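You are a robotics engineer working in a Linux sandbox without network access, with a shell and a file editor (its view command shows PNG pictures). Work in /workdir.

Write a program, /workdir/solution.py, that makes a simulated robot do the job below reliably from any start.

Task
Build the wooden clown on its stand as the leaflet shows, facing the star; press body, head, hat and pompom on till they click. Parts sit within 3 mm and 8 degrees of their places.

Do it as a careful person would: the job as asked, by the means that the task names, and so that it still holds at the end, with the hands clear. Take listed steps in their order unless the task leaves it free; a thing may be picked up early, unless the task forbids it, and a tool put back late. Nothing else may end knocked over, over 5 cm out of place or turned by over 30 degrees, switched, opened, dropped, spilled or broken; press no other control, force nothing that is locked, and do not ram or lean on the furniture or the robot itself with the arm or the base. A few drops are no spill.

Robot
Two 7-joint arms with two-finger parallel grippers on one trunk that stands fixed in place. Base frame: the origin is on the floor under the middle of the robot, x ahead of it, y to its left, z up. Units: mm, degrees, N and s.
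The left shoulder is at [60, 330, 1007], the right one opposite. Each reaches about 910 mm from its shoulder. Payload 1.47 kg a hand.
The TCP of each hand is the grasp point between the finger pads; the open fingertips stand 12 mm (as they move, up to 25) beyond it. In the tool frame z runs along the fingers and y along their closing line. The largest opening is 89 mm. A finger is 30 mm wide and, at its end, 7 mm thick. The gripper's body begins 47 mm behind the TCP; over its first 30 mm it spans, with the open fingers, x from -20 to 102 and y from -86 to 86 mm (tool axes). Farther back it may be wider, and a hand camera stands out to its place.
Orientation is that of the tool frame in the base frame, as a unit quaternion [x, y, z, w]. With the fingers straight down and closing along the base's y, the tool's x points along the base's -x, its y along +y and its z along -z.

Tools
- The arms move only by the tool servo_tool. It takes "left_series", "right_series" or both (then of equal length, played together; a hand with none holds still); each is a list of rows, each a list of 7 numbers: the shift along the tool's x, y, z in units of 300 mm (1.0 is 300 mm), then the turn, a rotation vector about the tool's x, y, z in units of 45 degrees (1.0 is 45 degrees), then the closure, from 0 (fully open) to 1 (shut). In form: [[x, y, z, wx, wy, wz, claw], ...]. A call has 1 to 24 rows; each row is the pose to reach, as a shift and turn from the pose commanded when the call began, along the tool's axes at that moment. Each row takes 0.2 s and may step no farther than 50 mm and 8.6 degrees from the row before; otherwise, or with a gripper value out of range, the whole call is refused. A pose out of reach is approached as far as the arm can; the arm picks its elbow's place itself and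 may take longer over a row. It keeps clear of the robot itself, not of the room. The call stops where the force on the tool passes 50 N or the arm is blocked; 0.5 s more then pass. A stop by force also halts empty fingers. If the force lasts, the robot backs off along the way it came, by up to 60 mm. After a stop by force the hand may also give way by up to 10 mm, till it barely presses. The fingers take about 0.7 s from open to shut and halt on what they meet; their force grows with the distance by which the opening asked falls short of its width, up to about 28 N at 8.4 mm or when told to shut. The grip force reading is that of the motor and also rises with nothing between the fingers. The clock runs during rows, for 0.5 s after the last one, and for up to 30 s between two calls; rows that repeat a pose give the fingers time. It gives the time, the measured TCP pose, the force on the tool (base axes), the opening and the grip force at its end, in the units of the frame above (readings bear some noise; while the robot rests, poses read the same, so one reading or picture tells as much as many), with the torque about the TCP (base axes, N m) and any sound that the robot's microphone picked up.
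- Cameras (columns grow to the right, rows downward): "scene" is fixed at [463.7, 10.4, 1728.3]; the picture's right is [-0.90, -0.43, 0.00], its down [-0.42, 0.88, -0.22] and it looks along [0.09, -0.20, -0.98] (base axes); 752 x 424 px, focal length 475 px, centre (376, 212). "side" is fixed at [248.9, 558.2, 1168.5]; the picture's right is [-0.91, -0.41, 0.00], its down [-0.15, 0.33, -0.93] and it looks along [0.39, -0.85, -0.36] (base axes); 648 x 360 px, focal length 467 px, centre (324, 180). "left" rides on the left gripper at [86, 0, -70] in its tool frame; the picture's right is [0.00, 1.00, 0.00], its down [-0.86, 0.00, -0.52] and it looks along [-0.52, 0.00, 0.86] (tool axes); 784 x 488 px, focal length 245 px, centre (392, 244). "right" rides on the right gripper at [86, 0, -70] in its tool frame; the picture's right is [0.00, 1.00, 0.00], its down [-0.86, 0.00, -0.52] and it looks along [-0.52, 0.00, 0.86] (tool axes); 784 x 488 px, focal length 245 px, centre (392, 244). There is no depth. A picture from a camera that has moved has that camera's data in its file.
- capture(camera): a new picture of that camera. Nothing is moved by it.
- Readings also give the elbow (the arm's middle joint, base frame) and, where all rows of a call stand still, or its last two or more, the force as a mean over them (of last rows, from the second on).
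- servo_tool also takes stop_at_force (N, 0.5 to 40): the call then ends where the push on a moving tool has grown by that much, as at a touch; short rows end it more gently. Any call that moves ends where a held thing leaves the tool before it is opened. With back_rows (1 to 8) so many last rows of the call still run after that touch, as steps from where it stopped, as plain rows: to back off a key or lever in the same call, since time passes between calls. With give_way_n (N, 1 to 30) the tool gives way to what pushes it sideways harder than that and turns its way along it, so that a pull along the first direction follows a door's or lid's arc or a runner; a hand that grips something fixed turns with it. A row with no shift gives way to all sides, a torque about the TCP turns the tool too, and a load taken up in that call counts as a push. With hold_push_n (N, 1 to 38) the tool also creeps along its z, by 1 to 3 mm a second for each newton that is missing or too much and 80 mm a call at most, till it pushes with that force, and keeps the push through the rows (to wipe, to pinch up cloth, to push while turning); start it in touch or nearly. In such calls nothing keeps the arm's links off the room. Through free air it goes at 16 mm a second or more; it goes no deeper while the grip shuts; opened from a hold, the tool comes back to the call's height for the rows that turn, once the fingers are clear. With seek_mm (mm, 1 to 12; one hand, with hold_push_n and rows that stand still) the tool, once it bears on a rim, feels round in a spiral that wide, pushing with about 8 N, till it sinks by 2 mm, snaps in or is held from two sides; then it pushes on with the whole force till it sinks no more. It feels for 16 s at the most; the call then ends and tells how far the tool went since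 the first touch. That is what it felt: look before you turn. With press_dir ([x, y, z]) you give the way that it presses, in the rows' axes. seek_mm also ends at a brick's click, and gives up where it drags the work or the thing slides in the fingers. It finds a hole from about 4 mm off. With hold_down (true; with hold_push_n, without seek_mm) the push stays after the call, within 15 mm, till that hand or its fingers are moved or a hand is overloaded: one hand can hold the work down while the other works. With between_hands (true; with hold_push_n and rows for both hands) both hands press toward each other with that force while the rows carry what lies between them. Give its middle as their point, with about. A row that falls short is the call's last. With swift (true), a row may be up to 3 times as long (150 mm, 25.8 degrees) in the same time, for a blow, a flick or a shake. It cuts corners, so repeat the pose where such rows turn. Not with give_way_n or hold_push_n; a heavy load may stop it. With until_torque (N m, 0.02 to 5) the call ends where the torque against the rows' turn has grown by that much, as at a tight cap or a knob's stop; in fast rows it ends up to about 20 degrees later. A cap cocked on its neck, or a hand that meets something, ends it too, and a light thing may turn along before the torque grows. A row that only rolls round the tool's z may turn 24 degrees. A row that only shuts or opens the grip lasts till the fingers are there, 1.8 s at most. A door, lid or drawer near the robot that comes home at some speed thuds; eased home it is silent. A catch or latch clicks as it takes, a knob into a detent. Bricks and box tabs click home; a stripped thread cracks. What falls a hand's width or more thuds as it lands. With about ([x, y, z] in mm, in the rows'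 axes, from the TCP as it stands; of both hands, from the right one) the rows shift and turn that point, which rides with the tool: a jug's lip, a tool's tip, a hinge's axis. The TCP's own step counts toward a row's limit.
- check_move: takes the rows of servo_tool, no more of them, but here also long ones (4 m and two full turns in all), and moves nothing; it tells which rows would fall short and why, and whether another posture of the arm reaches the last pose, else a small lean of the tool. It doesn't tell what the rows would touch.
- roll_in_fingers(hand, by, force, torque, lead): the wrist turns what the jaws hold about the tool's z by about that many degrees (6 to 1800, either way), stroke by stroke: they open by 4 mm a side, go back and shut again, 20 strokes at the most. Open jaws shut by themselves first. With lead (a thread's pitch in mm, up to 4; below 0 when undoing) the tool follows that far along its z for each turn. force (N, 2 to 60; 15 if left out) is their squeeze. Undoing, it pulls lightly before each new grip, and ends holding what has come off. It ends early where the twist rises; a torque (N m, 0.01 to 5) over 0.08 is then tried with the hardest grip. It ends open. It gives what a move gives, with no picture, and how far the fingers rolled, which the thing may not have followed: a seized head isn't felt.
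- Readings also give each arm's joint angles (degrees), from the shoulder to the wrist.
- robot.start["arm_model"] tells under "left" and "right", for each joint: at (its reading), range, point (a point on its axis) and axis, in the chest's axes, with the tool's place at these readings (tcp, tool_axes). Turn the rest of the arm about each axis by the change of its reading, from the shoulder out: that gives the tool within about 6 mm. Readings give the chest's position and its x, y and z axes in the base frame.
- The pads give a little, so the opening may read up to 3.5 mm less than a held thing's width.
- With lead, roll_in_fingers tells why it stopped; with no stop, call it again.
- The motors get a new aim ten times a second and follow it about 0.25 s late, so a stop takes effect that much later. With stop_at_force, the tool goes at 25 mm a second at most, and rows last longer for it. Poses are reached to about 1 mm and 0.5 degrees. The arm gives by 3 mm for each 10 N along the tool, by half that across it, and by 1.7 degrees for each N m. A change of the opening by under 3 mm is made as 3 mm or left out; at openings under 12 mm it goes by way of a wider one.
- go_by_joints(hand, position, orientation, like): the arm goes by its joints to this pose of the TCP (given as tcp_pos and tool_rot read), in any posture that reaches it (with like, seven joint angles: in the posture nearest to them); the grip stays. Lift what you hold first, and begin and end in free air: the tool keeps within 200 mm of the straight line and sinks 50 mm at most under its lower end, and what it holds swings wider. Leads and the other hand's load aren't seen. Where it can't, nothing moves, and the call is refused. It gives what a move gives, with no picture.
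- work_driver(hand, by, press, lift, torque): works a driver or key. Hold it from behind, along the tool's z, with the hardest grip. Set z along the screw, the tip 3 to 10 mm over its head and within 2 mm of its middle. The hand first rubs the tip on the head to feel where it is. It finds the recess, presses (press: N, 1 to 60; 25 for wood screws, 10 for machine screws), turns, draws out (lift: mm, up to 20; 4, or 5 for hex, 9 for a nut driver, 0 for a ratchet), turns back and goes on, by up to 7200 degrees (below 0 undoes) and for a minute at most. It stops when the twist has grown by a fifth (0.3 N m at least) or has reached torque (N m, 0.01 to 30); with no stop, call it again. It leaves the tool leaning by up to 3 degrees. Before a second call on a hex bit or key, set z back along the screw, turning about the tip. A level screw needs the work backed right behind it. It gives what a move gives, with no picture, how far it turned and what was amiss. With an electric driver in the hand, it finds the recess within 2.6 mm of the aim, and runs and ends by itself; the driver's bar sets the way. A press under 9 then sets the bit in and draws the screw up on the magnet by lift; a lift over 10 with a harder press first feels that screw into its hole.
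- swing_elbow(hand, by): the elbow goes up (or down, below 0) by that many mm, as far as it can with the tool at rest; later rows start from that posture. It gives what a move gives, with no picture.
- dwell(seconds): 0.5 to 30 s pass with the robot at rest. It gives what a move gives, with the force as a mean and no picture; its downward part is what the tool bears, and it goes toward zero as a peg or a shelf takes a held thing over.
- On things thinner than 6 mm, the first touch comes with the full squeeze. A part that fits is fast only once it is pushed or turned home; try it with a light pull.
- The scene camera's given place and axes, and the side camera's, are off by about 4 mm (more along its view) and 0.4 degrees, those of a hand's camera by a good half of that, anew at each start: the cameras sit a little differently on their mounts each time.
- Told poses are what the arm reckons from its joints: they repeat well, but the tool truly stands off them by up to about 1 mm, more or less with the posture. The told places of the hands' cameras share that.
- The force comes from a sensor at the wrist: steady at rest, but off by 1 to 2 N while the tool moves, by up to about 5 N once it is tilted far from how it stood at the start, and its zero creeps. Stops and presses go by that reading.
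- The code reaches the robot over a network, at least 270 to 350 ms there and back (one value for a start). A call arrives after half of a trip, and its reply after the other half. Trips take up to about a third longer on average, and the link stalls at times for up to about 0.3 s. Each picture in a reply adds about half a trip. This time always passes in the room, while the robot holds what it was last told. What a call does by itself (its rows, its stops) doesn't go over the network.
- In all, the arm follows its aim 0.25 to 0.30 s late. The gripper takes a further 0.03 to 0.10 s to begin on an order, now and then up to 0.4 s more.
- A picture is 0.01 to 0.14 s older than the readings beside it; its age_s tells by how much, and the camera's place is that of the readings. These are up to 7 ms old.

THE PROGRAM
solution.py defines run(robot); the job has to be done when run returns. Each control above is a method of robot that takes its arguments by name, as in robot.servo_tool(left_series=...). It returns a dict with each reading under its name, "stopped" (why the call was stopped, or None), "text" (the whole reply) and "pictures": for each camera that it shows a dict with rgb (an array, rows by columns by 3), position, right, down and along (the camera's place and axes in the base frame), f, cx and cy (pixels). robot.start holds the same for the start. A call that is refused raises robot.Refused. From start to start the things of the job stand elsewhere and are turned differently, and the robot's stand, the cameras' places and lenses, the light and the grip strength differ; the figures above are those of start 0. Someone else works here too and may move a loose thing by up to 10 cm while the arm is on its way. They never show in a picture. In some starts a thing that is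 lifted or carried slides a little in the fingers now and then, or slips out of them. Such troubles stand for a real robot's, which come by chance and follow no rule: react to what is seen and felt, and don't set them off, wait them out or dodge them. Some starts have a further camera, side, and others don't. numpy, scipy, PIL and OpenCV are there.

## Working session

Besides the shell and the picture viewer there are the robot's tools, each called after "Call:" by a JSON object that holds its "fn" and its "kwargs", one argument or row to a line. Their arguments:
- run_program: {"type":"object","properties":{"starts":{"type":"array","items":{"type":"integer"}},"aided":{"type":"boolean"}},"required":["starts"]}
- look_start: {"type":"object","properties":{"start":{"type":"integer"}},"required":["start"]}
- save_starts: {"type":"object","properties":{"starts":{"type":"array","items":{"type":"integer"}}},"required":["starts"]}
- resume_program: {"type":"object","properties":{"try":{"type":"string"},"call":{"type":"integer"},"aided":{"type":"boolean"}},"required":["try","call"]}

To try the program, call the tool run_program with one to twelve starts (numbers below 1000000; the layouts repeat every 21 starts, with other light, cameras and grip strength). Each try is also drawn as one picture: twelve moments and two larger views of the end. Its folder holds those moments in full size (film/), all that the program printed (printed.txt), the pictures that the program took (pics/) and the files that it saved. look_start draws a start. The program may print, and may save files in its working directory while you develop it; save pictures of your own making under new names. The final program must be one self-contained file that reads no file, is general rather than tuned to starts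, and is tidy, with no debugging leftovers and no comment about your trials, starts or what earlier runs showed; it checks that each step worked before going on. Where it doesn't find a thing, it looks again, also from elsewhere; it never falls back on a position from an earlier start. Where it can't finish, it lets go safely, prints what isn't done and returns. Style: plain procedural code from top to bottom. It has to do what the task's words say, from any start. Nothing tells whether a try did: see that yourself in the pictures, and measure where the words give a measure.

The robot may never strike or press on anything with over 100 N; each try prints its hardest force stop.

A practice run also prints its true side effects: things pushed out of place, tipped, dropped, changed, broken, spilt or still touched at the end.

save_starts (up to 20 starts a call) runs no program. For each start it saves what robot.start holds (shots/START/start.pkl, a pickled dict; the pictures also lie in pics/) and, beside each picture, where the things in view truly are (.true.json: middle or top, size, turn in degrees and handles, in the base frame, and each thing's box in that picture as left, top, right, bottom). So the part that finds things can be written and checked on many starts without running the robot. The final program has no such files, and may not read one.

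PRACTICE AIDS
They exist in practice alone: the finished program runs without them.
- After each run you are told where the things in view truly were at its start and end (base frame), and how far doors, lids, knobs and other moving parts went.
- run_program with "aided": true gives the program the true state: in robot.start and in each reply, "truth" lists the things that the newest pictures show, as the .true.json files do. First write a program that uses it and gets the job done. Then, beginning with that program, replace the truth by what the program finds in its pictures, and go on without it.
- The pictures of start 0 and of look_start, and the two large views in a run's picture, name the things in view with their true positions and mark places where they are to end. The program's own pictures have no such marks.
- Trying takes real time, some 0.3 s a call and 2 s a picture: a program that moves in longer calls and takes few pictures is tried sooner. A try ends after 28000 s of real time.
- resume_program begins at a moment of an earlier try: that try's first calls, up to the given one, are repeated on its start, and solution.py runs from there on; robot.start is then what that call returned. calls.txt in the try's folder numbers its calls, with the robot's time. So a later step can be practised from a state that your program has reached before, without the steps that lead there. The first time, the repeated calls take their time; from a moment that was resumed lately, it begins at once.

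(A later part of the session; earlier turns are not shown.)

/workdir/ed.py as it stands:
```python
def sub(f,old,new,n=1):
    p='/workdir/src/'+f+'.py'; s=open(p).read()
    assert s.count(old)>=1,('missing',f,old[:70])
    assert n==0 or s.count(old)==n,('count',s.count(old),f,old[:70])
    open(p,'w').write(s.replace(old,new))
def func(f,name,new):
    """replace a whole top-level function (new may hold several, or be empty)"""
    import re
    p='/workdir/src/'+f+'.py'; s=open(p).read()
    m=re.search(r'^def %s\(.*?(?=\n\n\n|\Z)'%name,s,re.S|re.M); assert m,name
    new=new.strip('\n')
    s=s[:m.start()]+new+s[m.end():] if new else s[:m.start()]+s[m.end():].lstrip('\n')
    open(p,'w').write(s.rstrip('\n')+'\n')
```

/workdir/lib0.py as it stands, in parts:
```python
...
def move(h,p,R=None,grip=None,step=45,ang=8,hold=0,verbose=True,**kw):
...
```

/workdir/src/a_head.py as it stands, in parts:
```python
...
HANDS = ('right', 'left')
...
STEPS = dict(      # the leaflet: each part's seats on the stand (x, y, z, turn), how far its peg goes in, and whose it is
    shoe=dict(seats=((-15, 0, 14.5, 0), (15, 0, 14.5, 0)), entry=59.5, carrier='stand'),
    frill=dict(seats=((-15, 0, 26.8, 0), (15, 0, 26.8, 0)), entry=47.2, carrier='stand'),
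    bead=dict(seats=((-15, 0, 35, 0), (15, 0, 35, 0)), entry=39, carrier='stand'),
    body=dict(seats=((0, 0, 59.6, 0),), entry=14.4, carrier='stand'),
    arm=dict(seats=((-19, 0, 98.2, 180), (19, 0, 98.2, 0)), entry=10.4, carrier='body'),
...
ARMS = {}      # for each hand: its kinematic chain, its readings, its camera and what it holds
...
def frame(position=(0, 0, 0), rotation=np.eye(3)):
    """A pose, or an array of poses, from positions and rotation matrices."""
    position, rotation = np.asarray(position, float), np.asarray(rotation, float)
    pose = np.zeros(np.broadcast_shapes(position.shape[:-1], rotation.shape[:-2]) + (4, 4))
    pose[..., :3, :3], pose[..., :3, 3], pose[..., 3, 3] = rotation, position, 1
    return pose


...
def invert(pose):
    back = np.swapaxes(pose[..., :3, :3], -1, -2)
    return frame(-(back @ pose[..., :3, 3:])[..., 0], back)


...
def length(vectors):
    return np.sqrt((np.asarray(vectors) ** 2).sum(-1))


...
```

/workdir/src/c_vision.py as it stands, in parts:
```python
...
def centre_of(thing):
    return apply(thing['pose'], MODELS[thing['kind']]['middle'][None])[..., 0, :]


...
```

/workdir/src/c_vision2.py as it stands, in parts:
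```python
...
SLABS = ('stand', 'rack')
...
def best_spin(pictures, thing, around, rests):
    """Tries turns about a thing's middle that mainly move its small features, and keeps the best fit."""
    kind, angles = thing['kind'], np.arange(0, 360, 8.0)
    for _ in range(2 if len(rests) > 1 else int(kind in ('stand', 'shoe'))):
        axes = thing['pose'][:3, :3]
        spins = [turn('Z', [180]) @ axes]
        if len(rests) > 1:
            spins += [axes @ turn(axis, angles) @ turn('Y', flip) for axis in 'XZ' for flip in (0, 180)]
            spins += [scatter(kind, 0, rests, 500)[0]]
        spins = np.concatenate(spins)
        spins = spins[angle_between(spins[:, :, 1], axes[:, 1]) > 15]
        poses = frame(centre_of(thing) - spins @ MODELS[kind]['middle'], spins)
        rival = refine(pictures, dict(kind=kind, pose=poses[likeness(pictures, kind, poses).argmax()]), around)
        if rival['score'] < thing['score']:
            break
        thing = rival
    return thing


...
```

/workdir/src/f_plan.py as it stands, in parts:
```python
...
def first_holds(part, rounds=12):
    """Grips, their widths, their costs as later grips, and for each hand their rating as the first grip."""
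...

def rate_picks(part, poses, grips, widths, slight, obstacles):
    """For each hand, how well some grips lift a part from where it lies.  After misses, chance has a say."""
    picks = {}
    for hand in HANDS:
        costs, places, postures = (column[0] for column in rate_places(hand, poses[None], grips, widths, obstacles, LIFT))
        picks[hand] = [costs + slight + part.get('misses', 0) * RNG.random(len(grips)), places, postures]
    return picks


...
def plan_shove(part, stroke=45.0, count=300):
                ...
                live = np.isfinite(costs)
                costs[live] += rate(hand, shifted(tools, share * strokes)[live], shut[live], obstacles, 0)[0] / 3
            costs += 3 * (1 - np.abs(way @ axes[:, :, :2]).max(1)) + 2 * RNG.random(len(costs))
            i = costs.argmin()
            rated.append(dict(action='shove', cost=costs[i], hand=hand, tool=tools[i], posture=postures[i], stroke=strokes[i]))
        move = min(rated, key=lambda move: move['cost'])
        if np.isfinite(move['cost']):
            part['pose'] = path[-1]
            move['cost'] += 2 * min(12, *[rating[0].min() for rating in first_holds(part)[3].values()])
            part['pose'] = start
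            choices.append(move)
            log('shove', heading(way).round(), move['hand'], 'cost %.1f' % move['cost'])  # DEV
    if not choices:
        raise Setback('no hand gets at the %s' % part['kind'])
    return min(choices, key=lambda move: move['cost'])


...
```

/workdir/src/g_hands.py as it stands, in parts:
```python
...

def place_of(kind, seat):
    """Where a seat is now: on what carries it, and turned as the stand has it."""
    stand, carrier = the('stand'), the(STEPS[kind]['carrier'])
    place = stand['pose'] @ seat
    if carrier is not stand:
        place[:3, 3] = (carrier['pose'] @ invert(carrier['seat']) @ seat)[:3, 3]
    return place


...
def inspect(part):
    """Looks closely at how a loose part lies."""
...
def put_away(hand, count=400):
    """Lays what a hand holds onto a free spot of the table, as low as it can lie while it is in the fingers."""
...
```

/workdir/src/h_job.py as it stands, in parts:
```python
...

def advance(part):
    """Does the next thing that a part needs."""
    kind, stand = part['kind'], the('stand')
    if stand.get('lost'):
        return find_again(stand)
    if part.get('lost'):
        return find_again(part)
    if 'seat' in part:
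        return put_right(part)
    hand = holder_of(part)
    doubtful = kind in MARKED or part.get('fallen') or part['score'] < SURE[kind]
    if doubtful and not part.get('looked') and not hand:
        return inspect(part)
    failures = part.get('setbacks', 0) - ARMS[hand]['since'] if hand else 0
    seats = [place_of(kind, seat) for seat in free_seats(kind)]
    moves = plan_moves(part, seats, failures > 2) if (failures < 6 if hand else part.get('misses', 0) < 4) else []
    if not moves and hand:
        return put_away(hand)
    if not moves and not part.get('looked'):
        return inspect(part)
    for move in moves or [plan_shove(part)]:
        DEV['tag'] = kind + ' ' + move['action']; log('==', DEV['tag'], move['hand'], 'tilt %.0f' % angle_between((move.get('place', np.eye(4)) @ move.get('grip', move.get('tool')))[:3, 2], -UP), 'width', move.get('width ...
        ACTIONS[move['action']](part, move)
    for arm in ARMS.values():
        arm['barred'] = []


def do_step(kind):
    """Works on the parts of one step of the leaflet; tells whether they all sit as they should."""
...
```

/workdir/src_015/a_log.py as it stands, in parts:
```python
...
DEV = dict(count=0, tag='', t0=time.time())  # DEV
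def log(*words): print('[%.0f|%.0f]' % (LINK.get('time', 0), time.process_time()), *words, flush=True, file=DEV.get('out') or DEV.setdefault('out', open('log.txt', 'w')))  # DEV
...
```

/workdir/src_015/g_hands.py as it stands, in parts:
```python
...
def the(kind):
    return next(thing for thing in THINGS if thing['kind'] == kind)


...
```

```bash
cd /workdir && cat src/b_shapes.py src/b_shapes2.py src/b_shapes3.py; cat bench.py hard.py tp.py; cat dev.py | head -120
```

```text
# ---------------------------------------------------------------- shapes

TABLE, WHITE, DARK, RED, BLUE, YELLOW, WOOD, GREEN = range(8)
HOLE = ()
MODELS = {}
RACK_HOLES = (82, 10, -75)       # along the rack; the balloon comes in the first
CORES = dict(frill=[(12.9, 0), (12.9, 8)], ruff=[(26.5, 0), (26.5, 8)], hair=[(22, 0), (22, 8)],
             pompom=[(4.8, 0), (8.5, 5.3), (8.4, 8), (6.7, 13), (2.5, 15.8)])     # what is firm in the pleated and the fuzzy parts
SPINS = dict(arm=(WOOD, frame(8 * UP, turn('Y', 90))),      # nearly round parts: the colour of the marks that show
             head=(RED, frame()))                           # how they are turned, and a frame with z along their axis


def solid(colours, corners, weight=1.0, rough=0.25):
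    """A convex piece of a model.  Its outline, true to about rough mm, counts in a fit with some weight."""
    corners = np.asarray(corners, float)
    hull = ConvexHull(corners)
    middle = (corners.min(0) + corners.max(0)) / 2
    return dict(colours=colours, corners=corners, weight=weight, rough=rough, faces=corners[hull.simplices],
                normals=hull.equations[:, :3], planes=np.unique(hull.equations.round(5), axis=0),
                middle=middle, radius=length(corners - middle).max())


def lathe(colours, rings, at=(0, 0, 0), axis='z', weight=1.0, rough=0.25, depth=1.0, boxy=2.0):
    """A turned piece from (radius, height) rings; depth and boxy flatten and square its section."""
    count = 32 if colours and WOOD not in colours else 16
    angles = np.arange(count) * 2 * np.pi / count
    section = np.stack([np.cos(angles), np.sin(angles)], 1)
    section = np.sign(section) * np.abs(section) ** (2 / boxy) * [1, depth]
    corners = np.concatenate([np.c_[section * r, np.full(count, z)] for r, z in rings])
    order = {'z': [0, 1, 2], 'x': [2, 0, 1], 'y': [1, 2, 0]}[axis]
    return solid(colours, corners[:, order] + at, weight, rough)


def ball(colours, radius, at, stretch=1.0, **looks):
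    angles = np.radians(np.linspace(-80, 80, 7))
    return lathe(colours, [(radius * np.cos(a), stretch * radius * np.sin(a)) for a in angles], at, **looks)


def peg(radius, low, high, at=(0, 0, 0)):
    """A wooden pin with a chamfered end at high."""
    chamfer = np.sign(high - low)
    return lathe((WOOD,), [(radius, low), (radius, high - chamfer), (radius - 1, high)], at, weight=2.0)


def hole(radius, at, weight=2.0):
    return lathe(HOLE, [(radius, -0.15), (radius, 0.15)], at, weight=weight)


def cheek(azimuth):
    disc = lathe((RED,), [(3, -22.4), (2.6, -23.3)], (0, 0, 15.2), 'y')['corners']
    return solid((RED,), disc @ turn('Z', azimuth), 0.0, 0.7)


def block(colours, low, high, weight=1.0):
    """A piece between two rectangles, each given as (x0, x1, y0, y1, z)."""
    return solid(colours, [(x, y, s[4]) for s in (low, high) for x in s[:2] for y in s[2:4]], weight)


def bands(rings, cuts):
    """Blue and yellow stripes that meet at some of the rings."""
    return [lathe(((BLUE,), (YELLOW,))[i % 2], rings[low:high + 1], weight=0.7)
            for i, (low, high) in enumerate(zip(cuts, cuts[1:]))]
def part_pieces():
    """Every part has its origin where it is seated, z up and its front towards -y."""
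    return dict(
        stand=[block((DARK,), (-55.7, 55.7, -41.7, 41.7, 0), (-55.7, 55.7, -41.7, 41.7, 13.8), 0.5),
               peg(3, 13.8, 73.1, (-15, 0, 0)), peg(3, 13.8, 73.1, (15, 0, 0)),
               lathe((YELLOW,), [(5.5, 13.8), (5.5, 14.1)], (0, -32.7, 0), rough=1.2),
               hole(2.7, (41.9, 28.1, 13.8), 0.5)],
        rack=[block((WOOD,), (-95, 95, -21.8, 21.8, 0), (-95, 95, -21.8, 21.8, 16))]
        + [hole(3.1, (x, 0, 16)) for x in RACK_HOLES[1:]],
        shoe=[lathe((RED,), [(9.8, 0), (10.3, 3), (10.4, 9), (9.2, 12.3)]),
              lathe((RED,), [(9.2, 0), (11.1, 2.4), (11.7, 5.1), (11.1, 7.8), (9.1, 10.3), (6.2, 12.1), (2.5, 13.1)],
                    (0, -18.8, 0)),
              lathe((RED,), [(3, -2.9), (6.4, -1.8), (9.2, 0)], (0, -18.8, 0), rough=0.5),
              block((RED,), (-9.3, 9.3, -19, 0, 0.9), (-9.3, 9.3, -19, 0, 8.1)),
              hole(3.5, (0, 0, 12.3)), hole(3.5, (0, 0, 0))],
        frill=[lathe((WHITE, BLUE), [(4, 0), (13.2, 1.3), (13.2, 6.7), (4, 8)], rough=1.0),
               hole(3.2, (0, 0, 8), 4.0), hole(3.2, (0, 0, 0), 4.0)],
        bead=bands([(8.9, 0), (11.1, 3.2), (12.3, 6.8), (12.8, 10.1), (12.8, 13.7), (12.3, 17),
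                    (11.1, 20.6), (8.9, 23.8)], range(8)) + [hole(3.6, (0, 0, z)) for z in (0, 23.8)],
        body=[lathe((BLUE,), [(23.4, 0), (27.7, 3), (29.1, 10), (29.3, 18), (28.5, 29), (25.8, 39), (24.6, 39.9)],
                    depth=0.64, boxy=2.6),
              lathe((BLUE,), [(8.4, 39.9), (8.4, 52.8)]), peg(4, 52.8, 74.9)]
        + [ball((YELLOW,), 3.6, (0, y, z), rough=0.7) for y, z in ((-19.5, 11), (-19, 22), (-17.5, 33))]
        + [hole(3.4, (x, 0, 0)) for x in (-15, 15)] + [hole(3.1, (x, 0, 39.9)) for x in (-19, 19)],
        arm=[ball((YELLOW,), 7.8, (0, 0, 8)),
             lathe((YELLOW,), [(5.3, 5), (6.4, 12), (7.2, 20), (5.9, 30.1)], (0, 0, 8), 'x'),
             lathe((WHITE,), [(6.7, 30.1), (6.7, 32.8)], (0, 0, 8), 'x', rough=0.45),
             ball((WHITE,), 5.4, (39, 0, 8), 1.3, axis='x'), ball((WHITE,), 2.1, (37.1, 0, 14.5)),
             peg(3, 1, -9.1)],
        ruff=[lathe((WHITE, BLUE), [(4, 0), (26.5, 1.2), (26.5, 6.8), (4, 8)], rough=1.0),
              hole(4.3, (0, 0, 8), 4.0), hole(4.3, (0, 0, 0), 4.0)],
        head=[lathe((WHITE,), [(12.3, 0), (16.1, 3), (19.9, 7.5), (22.4, 13), (23.3, 18), (23.3, 22), (22.5, 26),
                               (20.5, 31), (16.9, 36), (11.8, 39.9)]),
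              ball((RED,), 4.4, (0, -24.4, 16.8), weight=2.0), peg(2.9, 39.9, 58.7), hole(4.5, (0, 0, 0)),
              cheek(-49.6), cheek(49.6)],
        hair=[lathe((RED,), [(23.1, 0), (26.3, 2), (26.7, 5), (26.1, 7.5), (4, 7.9)], rough=1.2),
              hole(3.4, (0, 0, 8), 5.0), hole(3.4, (0, 0, 0), 5.0)],
        hat=bands([(14.5, 0), (14.6, 3), (14.5, 7.6), (12.2, 12.4), (10.2, 16.7), (7.8, 21.4), (5.6, 25.9)],
                  (0, 2, 3, 4, 5, 6)) + [peg(2.5, 25.9, 32.3), hole(3.1, (0, 0, 0))],
        pompom=[lathe((WHITE, DARK), [(4.9, 0), (6.9, 2), (7.9, 4)], rough=0.3), hole(2.5, (0, 0, 0)),
                lathe((WHITE, DARK), [(7.9, 4), (9.2, 7.5), (8.5, 12), (6.2, 15), (2, 17.2)], rough=0.6)],
        balloon=[lathe((GREEN,), [(3, 81.5), (7.4, 86), (11.5, 93), (13.4, 100), (12.4, 107), (8.6, 112.5), (3, 115)]),
                 peg(2.4, 81.5, 0)])
def surface(pieces, spacing):
    """Points over the outside of some pieces, with their normals and the index of their piece."""
    rng = np.random.default_rng(0)
    found = []
    for index, piece in enumerate(pieces):
        faces = piece['faces']
        areas = length(np.cross(faces[:, 1] - faces[:, 0], faces[:, 2] - faces[:, 0])) / 2
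        count = int(np.ceil(areas.sum() / spacing ** 2))
        face = np.searchsorted(np.cumsum(areas), (np.arange(count) + 0.5) / count * areas.sum())
        points = (rng.dirichlet([1, 1, 1], count)[:, :, None] * faces[face]).sum(1)
        normals = piece['normals'][face]
        outside = distance_to(pieces[:index] + pieces[index + 1:], points + 0.1 * normals) > 0
        found.append((points[outside], normals[outside], np.full(outside.sum(), index)))
    return [np.concatenate(column) for column in zip(*found)]


def distance_to(pieces, points):
    """How far points (... x 3) are from the nearest piece, at least; below zero inside."""
    nearest = np.full(points.shape[:-1], np.inf, np.float32)
    flat = points.reshape(-1, 3).T.astype(np.float32)
    for piece in pieces:
        planes = piece['planes'].astype(np.float32)
        nearest = np.minimum(nearest, (planes[:, :3] @ flat + planes[:, 3:]).max(0).reshape(nearest.shape))
    return nearest


def thin_out(points, spacing):
    """The indices of one point in each cell of a grid."""
    cells = np.floor(points / spacing).astype(np.int64) @ [1, 1 << 20, 1 << 40]
    return np.unique(cells, return_index=True)[1]


def resting_turns(hull, centre):
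    """Orientations in which a body with this hull and centre of mass comes to rest on a table."""
    rng = np.random.default_rng(0)
    downs = unit(rng.normal(size=(200, 3)))
    for spread in np.geomspace(0.1, 0.005, 30):
        tries = unit(downs[:, None] + spread * rng.normal(size=(1, 12, 3)) * (np.arange(12) > 0)[:, None])
        downs = tries[np.arange(len(downs)), (tries @ (hull - centre).T).max(2).argmin(1)]
    return swing_between(downs, -UP)


def build_models():
    for kind, pieces in part_pieces().items():
        points, normals, owner = surface(pieces, 0.8)
        core = [piece for piece in pieces if piece['colours'] and piece['rough'] < 0.5]
        core += [lathe((WHITE,), CORES[kind])] if kind in CORES else []
        corners, skin = np.concatenate([piece['corners'] for piece in core]), surface(core, 0.8)[0]
        middle, hull = skin.mean(0), corners[ConvexHull(corners).vertices]
        probes, weights = [], []
        for index, piece in enumerate(pieces):
            own = np.random.default_rng(0).permutation(np.flatnonzero(owner == index))
            if len(own):
                chosen = own[thin_out(points[own] / (len(own) ** 0.33 * 0.8) + 0.5 * normals[own], 1)]
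                probes += list(chosen)
                weights += [len(own) ** 0.6 / len(chosen)] * len(chosen)
        MODELS[kind] = dict(pieces=pieces, middle=middle, radius=length(corners - middle).max(), hull=hull,
                            core=core, points=skin[thin_out(skin, 2.2)], rests=resting_turns(hull, middle),
                            probes=points[probes], normals=normals[probes], weights=np.array(weights) / sum(weights),
                            colours=np.array([(*pieces[i]['colours'], DARK)[0] for i in owner[probes]]))
        if kind in SPINS:
            marks = np.flatnonzero([SPINS[kind][0] in pieces[i]['colours'] for i in owner])
            marks = np.random.default_rng(0).permutation(marks)[:60]
            MODELS[kind].update(marks=points[marks], facings=normals[marks])
        MODELS[kind]['box'] = (corners.min(0) + corners.max(0)) / 2  # DEV


def fingertip(opening):
    """How far the fingertips stand beyond the TCP; they swing forward as they shut."""
    return np.sqrt(55 ** 2 - (np.asarray(opening) / 2 - 9) ** 2) - 30.04


def hand_pieces(opening):
    """The gripper in the tool frame: the pads first, then the rest of the fingers, body and camera."""
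    opening = round(float(opening) * 2) / 2
    if ('hand', opening) not in MODELS:
        y, z = opening / 2, fingertip(opening)
        finger = [((-15.2, 15.2, y, y + 6.8, z), (-15.5, 15.5, y, y + 7.2, z - 38)),
                  ((-10, 10, y + 6, y + 13.5, z - 11), (-11, 11, y + 2, y + 17, z - 40)),
                  ((-13, 13, y + 1, y + 18, z - 38), (-13, 13, y + 6, y + 34, z - 62)),
                  ((-8, 8, y + 18, y + 42, z - 56), (-8, 8, 30, y + 36, -100)),
                  ((-13, 13, y + 4, y + 18, z - 48), (-13, 13, 12, 28, -76))]
        pieces = [solid((DARK,), block(HOLE, *ends)['corners'] * [1, side, 1]) for ends in finger for side in (1, -1)]
        MODELS['hand', opening] = pieces + [
            block((WHITE,), (-19, 19, -42, 42, -47), (-38, 38, -52, 52, -110)),
            block((WHITE,), (-38, 38, -52, 52, -110), (-42, 42, -42, 42, -160)),
            block((DARK,), (-55, -25, -16, 16, -78), (-55, -25, -16, 16, -125)),
            block((DARK,), (72, 104, -16, 16, -62), (76, 116, -16, 16, -100)),
            block((DARK,), (76, 100, -7, 7, -88), (30, 52, -7, 7, -140))]
    return MODELS['hand', opening]
from dev import *
DEV['out']=open('/dev/null','w')
ORDER=[k for k in STEPS for _ in STEPS[k]['seats']]
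def stage(run,i):
    d=pickle.load(open(f'rooms/{run}.pkl','rb')); load_arms(pickle.load(open('/workdir/shots/%d/start.pkl'%(int(run.split('start')[1])%21%20),'rb')))
    ROOM.update(d['room']); THINGS[:]=[dict(t) for t in d['things']]
    for h in HANDS: ARMS[h]['parked']=ARMS[h]['joints']=inverse(h,PARKING[h])[0][0]; ARMS[h]['pose']=PARKING[h]
    r=the('rack')
    if r['pose'][0,0]<0: r['pose']=r['pose']@frame(rotation=turn('Z',180))
    for k in ORDER[:i]:
        p=next(t for t in THINGS if t['kind']==k and 'seat' not in t); s=free_seats(k)[0]; p.update(seat=s,pose=the('stand')['pose']@s,fault=None)
    return next(t for t in THINGS if t['kind']==ORDER[i] and 'seat' not in t)
def drop(part,rng):
    k=part['kind']; obs=obstacles_besides(part); m=MODELS[k]
    while True:
        spot=np.array([rng.uniform(505,850),rng.uniform(ROOM['wall']+30,ROOM['wall']+730),0])
        pose=set_on_table(k,turn('Z',rng.uniform(0,360))@m['rests'][rng.integers(len(m['rests']))],spot)
        pts=apply(pose,m['hull'])
        if edge_gap(pts).min()>1 and distance_to(m['core'],apply(invert(pose),obs[length(obs-centre_of(dict(kind=k,pose=pose)))<100])).min(initial=9)>0.5 and ground(pts).max()<741: part['pose']=pose; return
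def best(part): return min(p[0].min() for p in first_holds(part)[3].values())
if __name__=='__main__':
    rng=np.random.default_rng(int(sys.argv[1])); res=[]
    for n in range(int(sys.argv[2])):
        run='015_start%d'%rng.choice([0,1,2,3,4,5,6,7,8,9,10,12]); i=rng.integers(14); part=stage(run,i); drop(part,rng)
        how='pick' if np.isfinite(best(part)) else None
        b=the('balloon'); b0=b['pose']
        for x in RACK_HOLES[1:]:
            if not how and length((centre_of(b)-centre_of(part))[:2])<200:
                b['pose']=the('rack')['pose']@frame((x,0,3))
                if np.isfinite(best(part)): how='replant'
                b['pose']=b0
        if not how:
            try: plan_shove(part); how='shove'
            except Setback: how='none'
        res.append((run,i,part['kind'],part['pose'],how))
        if how!='pick': print(run,part['kind'],centre_of(part).round(),'rack y %.0f'%the('rack')['pose'][1,3],'stand',centre_of(the('stand'))[:2].round(),how,flush=True)
    pickle.dump(res,open('/tmp/bench%s.pkl'%sys.argv[1],'wb'))
from dev import *
DEV['out']=open('/dev/null','w')
def last(run): return 'p%03d'%max(int(f[-7:-4]) for f in glob.glob(f'runs/{run}/p[0-9]*.pkl'))
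CASES=[('015_start4',None,'arm',(759,50)),('015_start8',None,'arm',(762,127)),('015_start1',None,'head',(823,-261)),('015_start12','p031','shoe',(800,39)),('015_start10','p100','arm',(712,66)),('015_start5','p090','arm',None)]
if __name__=='__main__':
  for run,name,kind,spot in CASES:
    restore_room(run,name or last(run))
    for h in HANDS: ARMS[h]['load']=None; ARMS[h]['joints']=ARMS[h]['parked']
    parts=[t for t in known_things() if t['kind']==kind and 'seat' not in t]
    if spot: parts=[min(parts,key=lambda t:length(centre_of(t)[:2]-spot))]
    for part in parts:
        t=time.process_time(); g,w,s,picks=first_holds(part)
        print(run,kind,centre_of(part),len(g),np.isfinite(s).sum(),[(h,np.isfinite(picks[h][0]).sum(),'%.1f'%picks[h][0].min()) for h in HANDS],'%.1f s'%(time.process_time()-t),flush=True)
exec(open('/workdir/dev.py').read())
DEV['out']=open('/dev/null','w')
def layout(n):
    T={}
    for f in glob.glob(f'/workdir/shots/{n}/pics/*.true.json')+glob.glob(f'/workdir/shots/{n}/*.true.json'):
        d=json.load(open(f)); d=d if isinstance(d,list) else d.get('things',d)
        for t in d: T[(t['name'],tuple(t['centre']))]=t
    load_arms(pickle.load(open(f'/workdir/shots/{n}/start.pkl','rb')))
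    THINGS.clear()
    for t in T.values():
        t=dict(t,kind=KIND[t['name']]); p=truepose(t,1 if t['kind']!='arm' else RNG.choice([-1,1]))
        if t['kind']!='balloon' and not (t['kind']=='arm' and t['tilt']<20): p=set_on_table(t['kind'],p[:3,:3],apply(p,MODELS[t['kind']]['middle'][None])[0])
        THINGS.append(dict(kind=t['kind'],pose=p))
    y=[t for t in THINGS if t['kind']=='balloon'][0]['pose'][1,3]
    THINGS.append(dict(kind='rack',pose=frame((640,y+3,740))))
    ROOM.update(top=740.0, front=490.0, wall=y-600, leaflet=([0],[858.0]), clutter=np.zeros((0,3)))
    for h in HANDS: ARMS[h]['parked']=ARMS[h]['joints']=inverse(h,PARKING[h])[0][0]
def simulate(n):
    layout(n); stand=[t for t in THINGS if t['kind']=='stand'][0]; out=[]; T0=time.process_time()
    for kind in STEPS:
        for part in [t for t in THINGS if t['kind']==kind]:
            s=kind+':'; t0=time.process_time(); seats=free_seats(kind)
            for _ in range(4):
                try:
                    ms=plan_moves(part,[stand['pose']@x for x in seats])
                    if not ms:
                        m=plan_shove(part); s+='S%s%d/%.0f '%(m['hand'][0],heading(m['stroke']),m['cost']); part['pose']=shifted(part['pose'],45*unit(m['stroke'])); continue
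                except Setback as e: s+='FAIL(%s)'%str(e)[:10]; part.update(seat=seats[0],pose=stand['pose']@seats[0]); break
                for m in ms:
                    if m['action']=='mount':
                        seat=min(seats,key=lambda x:misfit(kind,m['place'],stand['pose']@x)[0])
                        part.update(seat=seat,pose=stand['pose']@seat); d=misfit(kind,m['place'],part['pose'])[1]
                        s+='M%d'%angle_between((m['place']@m['grip'])[:3,2],-UP)+('^%d'%(d+.5) if d>1 else '')
                        if kind in CLICKING:
                            try: m=plan_touch(part,*pressing_grips(kind),part['pose']); s+='p%d'%angle_between((m['place']@m['grip'])[:3,2],-UP)
                            except Setback: s+='pFAIL'
                        elif kind not in ROUND:
                            p=part['pose']; part['pose']=p@frame(rotation=turn('Z',RNG.choice([-10,10])))
                            try: plan_touch(part,*grips_for(part),p)
                            except Setback: s+='sFAIL'
                            part['pose']=p
                    elif m['action']=='set down': part['pose']=m['place']; s+='_'
                    else: s+=('>' if m['action']=='pass' else '')+m['hand'][0].upper()
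                if 'seat' in part: break
            out.append(s+('(%.0fs)'%(time.process_time()-t0) if time.process_time()-t0>12 else ''))
    print(n,'%.0fs'%(time.process_time()-T0),' '.join(out),flush=True)
if __name__=='__main__':
    for n in sys.argv[1].split(','): simulate(int(n))
import sys,glob,json,pickle,time,os
for m in sorted(glob.glob('/workdir/src/*.py')): exec(compile(open(m).read(),m,'exec'))
from PIL import Image
DEV['out']=sys.stdout
np.set_printoptions(precision=2,suppress=True,linewidth=220)
KIND={'doll stand':'stand','clown shoe':'shoe','ankle frill':'frill','striped leg bead':'bead','clown body':'body','clown arm':'arm','neck ruff':'ruff','clown head':'head','yarn hair ring':'hair','clown hat':'hat','pompom':'pompom','wooden balloon':'balloon'}
build_models(); build_colour_table(); ROOM['top']=740.
def sheet(ims,cols,out='/tmp/a.png'):
    h,w=ims[0].shape[:2]
    W=np.zeros((h*((len(ims)+cols-1)//cols),w*cols,3),np.uint8)
    for k,i in enumerate(ims): W[(k//cols)*h:(k//cols+1)*h,(k%cols)*w:(k%cols+1)*w]=i
    Image.fromarray(W).save(out)
def show(pic,things,around=(),half=None,size=360,ctr=None,label=''):
    P=centre_of(things[0]) if ctr is None else ctr
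    half=half or MODELS[things[0]['kind']]['radius']*1.25+3
    uv,d=project(pic,P); r=half*pic['f']/d; k=size/2/r
    A=np.array([[1/k,0,uv[0]-r-.5+.5/k],[0,1/k,uv[1]-r-.5+.5/k]])
    im=np.clip(cv2.warpAffine(pic['rgb']*[1.05,1.15,1.2],A,(size,size),flags=cv2.INTER_CUBIC|cv2.WARP_INVERSE_MAP),0,255).astype(np.uint8)
    for t in things:
        line=outline(pic,MODELS[t['kind']]['pieces'],t['pose'],bodies_in(pic,[o for o in [*things,*around] if o is not t]))
        if line is None: continue
        off,fitn=find_edges(pic,line,2)
        for p,n,o,f in zip(line['pixels'],line['normals'],off*line['coarse'],fitn):
            a=(p-uv+r)*k; b=(p+n*o-uv+r)*k
            cv2.circle(im,(int(a[0]),int(a[1])),1,(255,0,255),-1)
            if f>0.12: cv2.line(im,(int(a[0]),int(a[1])),(int(b[0]),int(b[1])),(0,255,0),1)
    if label: cv2.putText(im,label,(3,14),0,0.45,(0,0,0),3); cv2.putText(im,label,(3,14),0,0.45,(255,255,255),1)
    return im
def classes(pic):
    pal=np.array([(90,120,140),(255,255,255),(20,20,20),(255,0,0),(0,60,255),(255,255,0),(200,130,60),(0,220,100)],float)
    P=MODELS['colours'][pic['index']]
    im=P@pal+(1-P.sum(2,keepdims=True))*[255,0,255]
    im[~pic['clear']]*=0.6
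    return im.clip(0,255).astype(np.uint8)
def oldpic(f,h='right',corr=None,table=None):
    c=json.load(open(f.replace('.png','.json')))
    T=frame(c['position'],Rotation.from_matrix(np.array([c['right'],c['down'],c['along']]).T).as_matrix())
    hands=[]
    for k in HANDS:
        tool=T@invert(CAMERA_MOUNT) if k==h else frame(c[k+'_tcp_pos'],Rotation.from_quat(c[k+'_tool_rot']).as_matrix())
        hands.append((hand_pieces(c[k+'_width'])[:10 if k==h else 99],tool))
    p=dict(raw=np.array(Image.open(f).convert('RGB')),pose=T if corr is None else T@corr,f=c['f'],centre=np.array([c['cx'],c['cy']],float),hand=h,hands=hands,doubt=0.4,truth=c.get('truth',[]),name=f)
    develop(p,table_colour([p]) if table is None else table)
    return p
def loadpic(f,table=None):
    s=pickle.load(open(f.replace('.png','.pkl'),'rb'))
    p=dict(raw=np.array(Image.open(f.replace('.pkl','.png')).convert('RGB')),told=s['told'],pose=s['pose'],f=s['f'],centre=s['centre'],hand=s['hand'],doubt=0.4,truth=s['truth'],name=f,state=s,
      hands=[(hand_pieces(s['arms'][h]['opening'])[:10 if h==s['hand'] else None],s['arms'][h]['pose']) for h in HANDS])
    if table is None: table=s['arms'][s['hand']]['table']
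    if table is not None: develop(p,table)
    return p
def loadsurvey(run,cal=True):
    n=int(run.split('start')[-1])%21
    load_arms(pickle.load(open(f'/workdir/shots/{n%20}/start.pkl','rb')))
    ps=[loadpic(f) for f in sorted(glob.glob(f'/workdir/runs/{run}/p0*.png'))[:12]]
    ROOM.update(top=740.0, front=490.0, wall=-480.0, leaflet=([0],[845.0]), clutter=np.zeros((0, 3)))
    for h in HANDS: ARMS[h]['table']=table_colour([p for p in ps if p['hand']==h])
    for p in ps: develop(p,ARMS[p['hand']]['table'])
    for h in HANDS: ARMS[h]['mount']=np.eye(4)
    for p in ps: p['pose']=p['told']
    if cal:
        fit(ps,[],[],reaches=(16,10,6,3,2),calibrate=True)
        measure_room(ps)
    truth={}
    for p in ps:
        for t in p['truth'] or []: truth[(t['name'],tuple(t['centre']))]=t
    return ps,[dict(t,kind=KIND[t['name']]) for t in truth.values() if t['name'] in KIND]
RUNS=['007_start2','007_start13','008_start7','008_start8','008_start10','008_start11','008_start14']
def mvec(h): return np.r_[ARMS[h]['mount'][:3,3],to_vector(ARMS[h]['mount'][:3,:3])]
def truepose(t,sign=1):
    R=turn('ZX',t['yaw'],sign*t['tilt']); k=t['kind']
    return frame(np.array(t['centre'])-R@MODELS[k]['box'],R)
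def load12(run,pat):
    ps=[]
    for f in sorted(glob.glob(f'/workdir/runs/{run}_start12/{pat}.png')):
        p=oldpic(f,table=TABLE12); p['told']=p['pose']; p['pose']=p['told']@ARMS['right']['mount']
        p['truth']=[dict(t,kind=KIND[t['name']]) for t in p['truth'] if t['name'] in KIND]
        ps.append(p)
    return ps
def init12():
    global TABLE12
    load_arms(pickle.load(open('/workdir/shots/12/start.pkl','rb')))
    TABLE12=table_colour([oldpic(f) for f in glob.glob('/workdir/runs/004_start12/*_0.png')])
    ps=load12('004','*_0')[:8]
    fit(ps,[],[],reaches=(16,10,6,3,2),calibrate=True)
def loadclose(run):
    """survey + close pictures, things from truth; returns list of scenes (pictures, thing, around)"""
    ps,tr=loadsurvey(run)
    things=[dict(kind=t['kind'],pose=truepose(t),truth=t) for t in tr]
    for f in sorted(glob.glob(f'/workdir/runs/{run}/p0*.png'))[12:]:
        p=loadpic(f); p['pose']=p['told']@ARMS[p['hand']]['mount']; ps.append(p)
    for t in things:
        t['pics']=[p for p in ps if any(x['name']==t['truth']['name'] and x['centre']==t['truth']['centre'] for x in p['truth']) and within(p,project(p,centre_of(t))[0],10) and project(p,centre_of(t))[1]<230]
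        t['pics'].sort(key=lambda p:(p['state']['tag']!=t['kind'],project(p,centre_of(t))[1]))
    return ps,things
def boxc(t): return apply(t['pose'],MODELS[t['kind']]['box'][None])[0]
def restore(run,name):
    """state at a picture"""
    n=int(run.split('start')[-1])%21
    load_arms(pickle.load(open(f'/workdir/shots/{n%20}/start.pkl','rb')))
    s=pickle.load(open(f'/workdir/runs/{run}/{name}.pkl','rb'))
    ROOM.update(s['room'],clutter=np.zeros((0,3))); THINGS[:]=[dict(t) for t in s['things']]
    for h in HANDS:
        ARMS[h].update({k:v for k,v in s['arms'][h].items() if v is not None}); ARMS[h]['parked']=inverse(h,PARKING[h])[0][0]
        ARMS[h]['load']=None if s['loads'][h] is None else THINGS[s['loads'][h]]
        ARMS[h].setdefault('width',ARMS[h]['opening'])
    DEV['truth']=s['truth']
    return s
def pics(run,*ns): return [loadpic(f'/workdir/runs/{run}/p{n:03d}.png') for n in ns]
def restore_room(run,name):
    s=restore(run,name); ROOM.update(pickle.load(open(f'/workdir/rooms/{run}.pkl','rb'))['room']); return s
def room_map(scale=1.6,extra=()):
    im=np.full((int(480*scale),int(1000*scale),3),255,np.uint8)
    def px(p): return np.c_[(400-p[:,1])*scale,(920-p[:,0])*scale].astype(int)
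    def dots(p,c):
        for (u,v),cc in zip(px(p),np.broadcast_to(c,(len(p),3))): cv2.circle(im,(u,v),2,tuple(map(int,cc)),-1)
    c=ROOM['clutter']; c=c[np.argsort(c[:,2])]; dots(c,np.c_[np.clip((c[:,2]-740)*2.2,0,255),0*c[:,2]+120,255-np.clip((c[:,2]-740)*2.2,0,255)])
    dots(points_of(known_things()),(0,0,0))
    ys=np.arange(-600,400,2.); dots(np.c_[np.interp(ys,*ROOM['leaflet']),ys],(0,200,0))
    for p,c in extra: dots(p,c)
```

View /workdir/start0/pics/000_side.png

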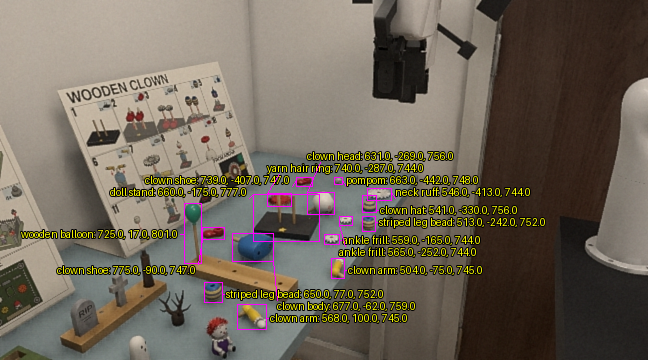

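```bash
cd /workdir && cat > e.py <<'EOF'
from ed import *
sub('c_vision2', "int(kind in ('stand', 'shoe'))", "int(kind in (*SLABS, 'shoe'))")
func('g_hands', 'place_of', '''def place_of(kind, seat):
    """Where a seat is now: on what carries it, and turned as the stand has it."""
    carrier = the(STEPS[kind]['carrier'])
    if carrier['kind'] in SLABS:
        return carrier['pose'] @ seat
    return frame((carrier['pose'] @ invert(carrier['seat']) @ seat)[:3, 3], (the('stand')['pose'] @ seat)[:3, :3])
''')
sub('f_plan', '''            move['cost'] += 2 * min(12, *[rating[0].min() for rating in first_holds(part)[3].values()])
''', '''            move['cost'] += 2 * min(12, pick_cost(part))
''')
sub('f_plan', '''def rate_picks(part,''', '''def pick_cost(part):
    return min(rating[0].min() for rating in first_holds(part)[3].values())


def rate_picks(part,''')
sub('h_job', '''def advance(part):''', '''def move_balloon(part):
    """Plants the balloon in another hole of its rack, if that lets a hand get at a part; tells whether it does."""
    balloon, step = the('balloon'), STEPS['balloon']
    former, costs = balloon['pose'], {}
    if (balloon is part or balloon.get('lost') or 'seat' in balloon or balloon.get('moves', 0) > 3 or former[2, 2] < 0.9
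            or length(centre_of(balloon) - centre_of(part)) > 220):
        return False
    for along in RACK_HOLES:
        balloon['pose'] = the('rack')['pose'] @ frame((along, 0, 2))
        if length(balloon['pose'][:3, 3] - former[:3, 3]) > 30:
            costs[along] = pick_cost(part) + pick_cost(balloon)
    balloon['pose'] = former
    if not np.isfinite(min(costs.values())):
        return False
    log('move balloon', costs)  # DEV
    STEPS['balloon'] = dict(seats=((min(costs, key=costs.get), 0, 2, 0),), entry=14, carrier='rack')
    try:
        do_step('balloon')
    finally:
        STEPS['balloon'] = step
        balloon.pop('seat', None)
        balloon.update(moves=balloon.get('moves', 0) + 1, corrections=0, misses=0)
    return True


def advance(part):''')
sub('h_job', '''    kind, stand = part['kind'], the('stand')
    if stand.get('lost'):''', '''    kind, stand = part['kind'], the('stand')
    for hand in HANDS:
        if ARMS[hand]['load'] is not part:
            put_away(hand)
    if stand.get('lost'):''')
sub('h_job', '''        return inspect(part)
    for move in''', '''        return inspect(part)
    if not moves and move_balloon(part):
        return
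    for move in''')
EOF
./py e.py && grep -n "settled" src/a_log.py dev.py; cat src/a_log.py; cat build.py
```

```text
import json, time, pickle  # DEV
from PIL import Image  # DEV
np.set_printoptions(precision=1, suppress=True, linewidth=220)  # DEV
DEV = dict(count=0, tag='', t0=time.time())  # DEV
def log(*words): print('[%.0f|%.0f]' % (LINK.get('time', 0), time.process_time()), *words, flush=True, file=DEV.get('out') or DEV.setdefault('out', open('log.txt', 'w')))  # DEV
def remarks(reply): return ' | '.join(l for l in reply['text'].split('\n') if not l.startswith(('left_', 'right_', 'chest', 'time', 'truth')))[:400]  # DEV
def keep(picture, shot):  # DEV
    DEV['count'] += 1  # DEV
    picture['name'] = name = 'p%03d' % DEV['count']  # DEV
    DEV['truth'] = shot.get('truth')  # DEV
    Image.fromarray(picture['raw']).save(name + '.png', compress_level=1)  # DEV
    state = dict(hand=picture['hand'], told=picture['told'], pose=picture['pose'], f=picture['f'], centre=picture['centre'], truth=shot.get('truth'), tag=DEV['tag'], time=LINK['time'],  # DEV
                 arms={h: {k: ARMS[h].get(k) for k in ('pose', 'opening', 'joints', 'mount', 'table', 'grip')} for h in HANDS},  # DEV
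                 things=[{k: v for k, v in t.items() if k in ('kind', 'pose', 'seat', 'lost', 'fallen', 'inspected', 'clicked', 'score', 'fault', 'misses')} for t in THINGS], room={k: v for k, v in ROOM.items() if k != 'clutter'}, loads={h: next((i for i, t in enumerate(THINGS) if t is ARMS[h]['load']), None) for h in HANDS})  # DEV
    pickle.dump(state, open(name + '.pkl', 'wb'))  # DEV
    log('picture', name, picture['hand'], DEV['tag'])  # DEV
KIND = {'doll stand': 'stand', 'clown shoe': 'shoe', 'ankle frill': 'frill', 'striped leg bead': 'bead', 'clown body': 'body', 'clown arm': 'arm', 'neck ruff': 'ruff', 'clown head': 'head', 'yarn hair ring': 'hair', 'clown hat': 'hat', 'pompom': 'pompom', 'wooden balloon': 'balloon'}  # DEV
def true_of(thing):  # DEV
    here = apply(thing['pose'], MODELS[thing['kind']]['box'][None])[0]  # DEV
    return min([t for t in DEV.get('truth') or [] if KIND.get(t['name']) == thing['kind']], key=lambda t: length(here - t['centre']), default=None), here  # DEV
def truth_error(thing):  # DEV
    t, here = true_of(thing)  # DEV
    if t is None: return ''  # DEV
    return '<err %s tilt %.0f/%.0f yaw %.0f>' % (here - t['centre'], angle_between(thing['pose'][:3, 2], UP), t['tilt'], 0 if thing['kind'] in ROUND else (heading(thing['pose'][:3, 0]) - t['yaw'] + 180) % 360 - 180)  # DEV
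def true_seat(thing):  # DEV
    t, s = true_of(thing)[0], true_of(the('stand'))[0]  # DEV
    if t is None or s is None: return ''  # DEV
    return '%s size %s tilt %s yaw %.0f' % ((np.array(t['centre']) - np.r_[s['centre'][:2], 740]) @ turn('Z', s['yaw']), t['size'], t['tilt'], (t['yaw'] - s['yaw'] + 180) % 360 - 180)  # DEV
import sys,glob
final='final' in sys.argv
extra=[a for a in sys.argv[1:] if a.endswith('.py')]
parts=[]
for m in sorted(glob.glob('/workdir/src/*.py'))+extra:
    L=open(m).read().split('\n')
    if final: L=[l for l in L if not l.rstrip().endswith('# DEV')]
    t='\n'.join(L).strip('\n')
    if t: parts.append(t)
open('/workdir/solution.py','w').write('\n\n\n'.join(parts)+'\n')
compile(open('/workdir/solution.py').read(),'solution.py','exec')
print(sum(p.count('\n')+3 for p in parts),'lines')
```

```bash
cd /workdir && for s in 0 2 5 6 9; do tail -1 runs/015_start$s/log.txt | cut -c1-120; done; ./py build.py && time ./py tp.py 12,0; df -h /workdir | tail -1; du -sh runs
```

```text
[1600|238] hop right [ 400. -330. 1090.] q [ -1. -44.  -0. 140.   2.  64.  -7.] dq [ 0.  0. -0. -0. -0.  0.  0.] None
[1630|252] hop right [ 400. -330. 1090.] q [ -2. -44.   0. 140.   3.  64.  -7.] dq [ 0. -0. -0.  0. -0. -0. -0.] None
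[1568|252] hop right [ 400. -330. 1090.] q [-12. -44.   7. 140.  10.  65. -13.] dq [-0.  0.  0. -0.  0.  0. -0.] None
[1843|290] hop right [ 400. -330. 1090.] q [-12. -44.   7. 140.  10.  65. -13.] dq [-1. -0.  0.  0.  0. -0. -0.] None
[1682|250] hop right [ 400. -330. 1090.] q [-11. -44.   6. 140.   9.  65. -13.] dq [ 1.  0. -0.  0. -1. -0.  1.] None
2681 lines
12 46s shoe:RM0 shoe:R_RM0 frill:RM15 frill:RM15 bead:RM15 bead:RM15 body:R_RM45p10 arm:RM70 arm:R>L>RM30 ruff:RM30 head:L>RM30p10 hair:RM45 hat:RM0p10 pompom:RM45p10 balloon:RM60
0 50s shoe:R_RM0 shoe:RM0 frill:RM15 frill:RM15 bead:RM15 bead:RM15 body:RM90p10 arm:RM71 arm:RM67 ruff:RM45 head:R>LM30p10 hair:RM45 hat:RM0p10 pompom:RM30p10 balloon:RM45
/dev/vda        252G  7.4G   74G  10% /
5.2G	runs
real	1m38.616s
user	1m35.483s
sys	0m2.158s
```

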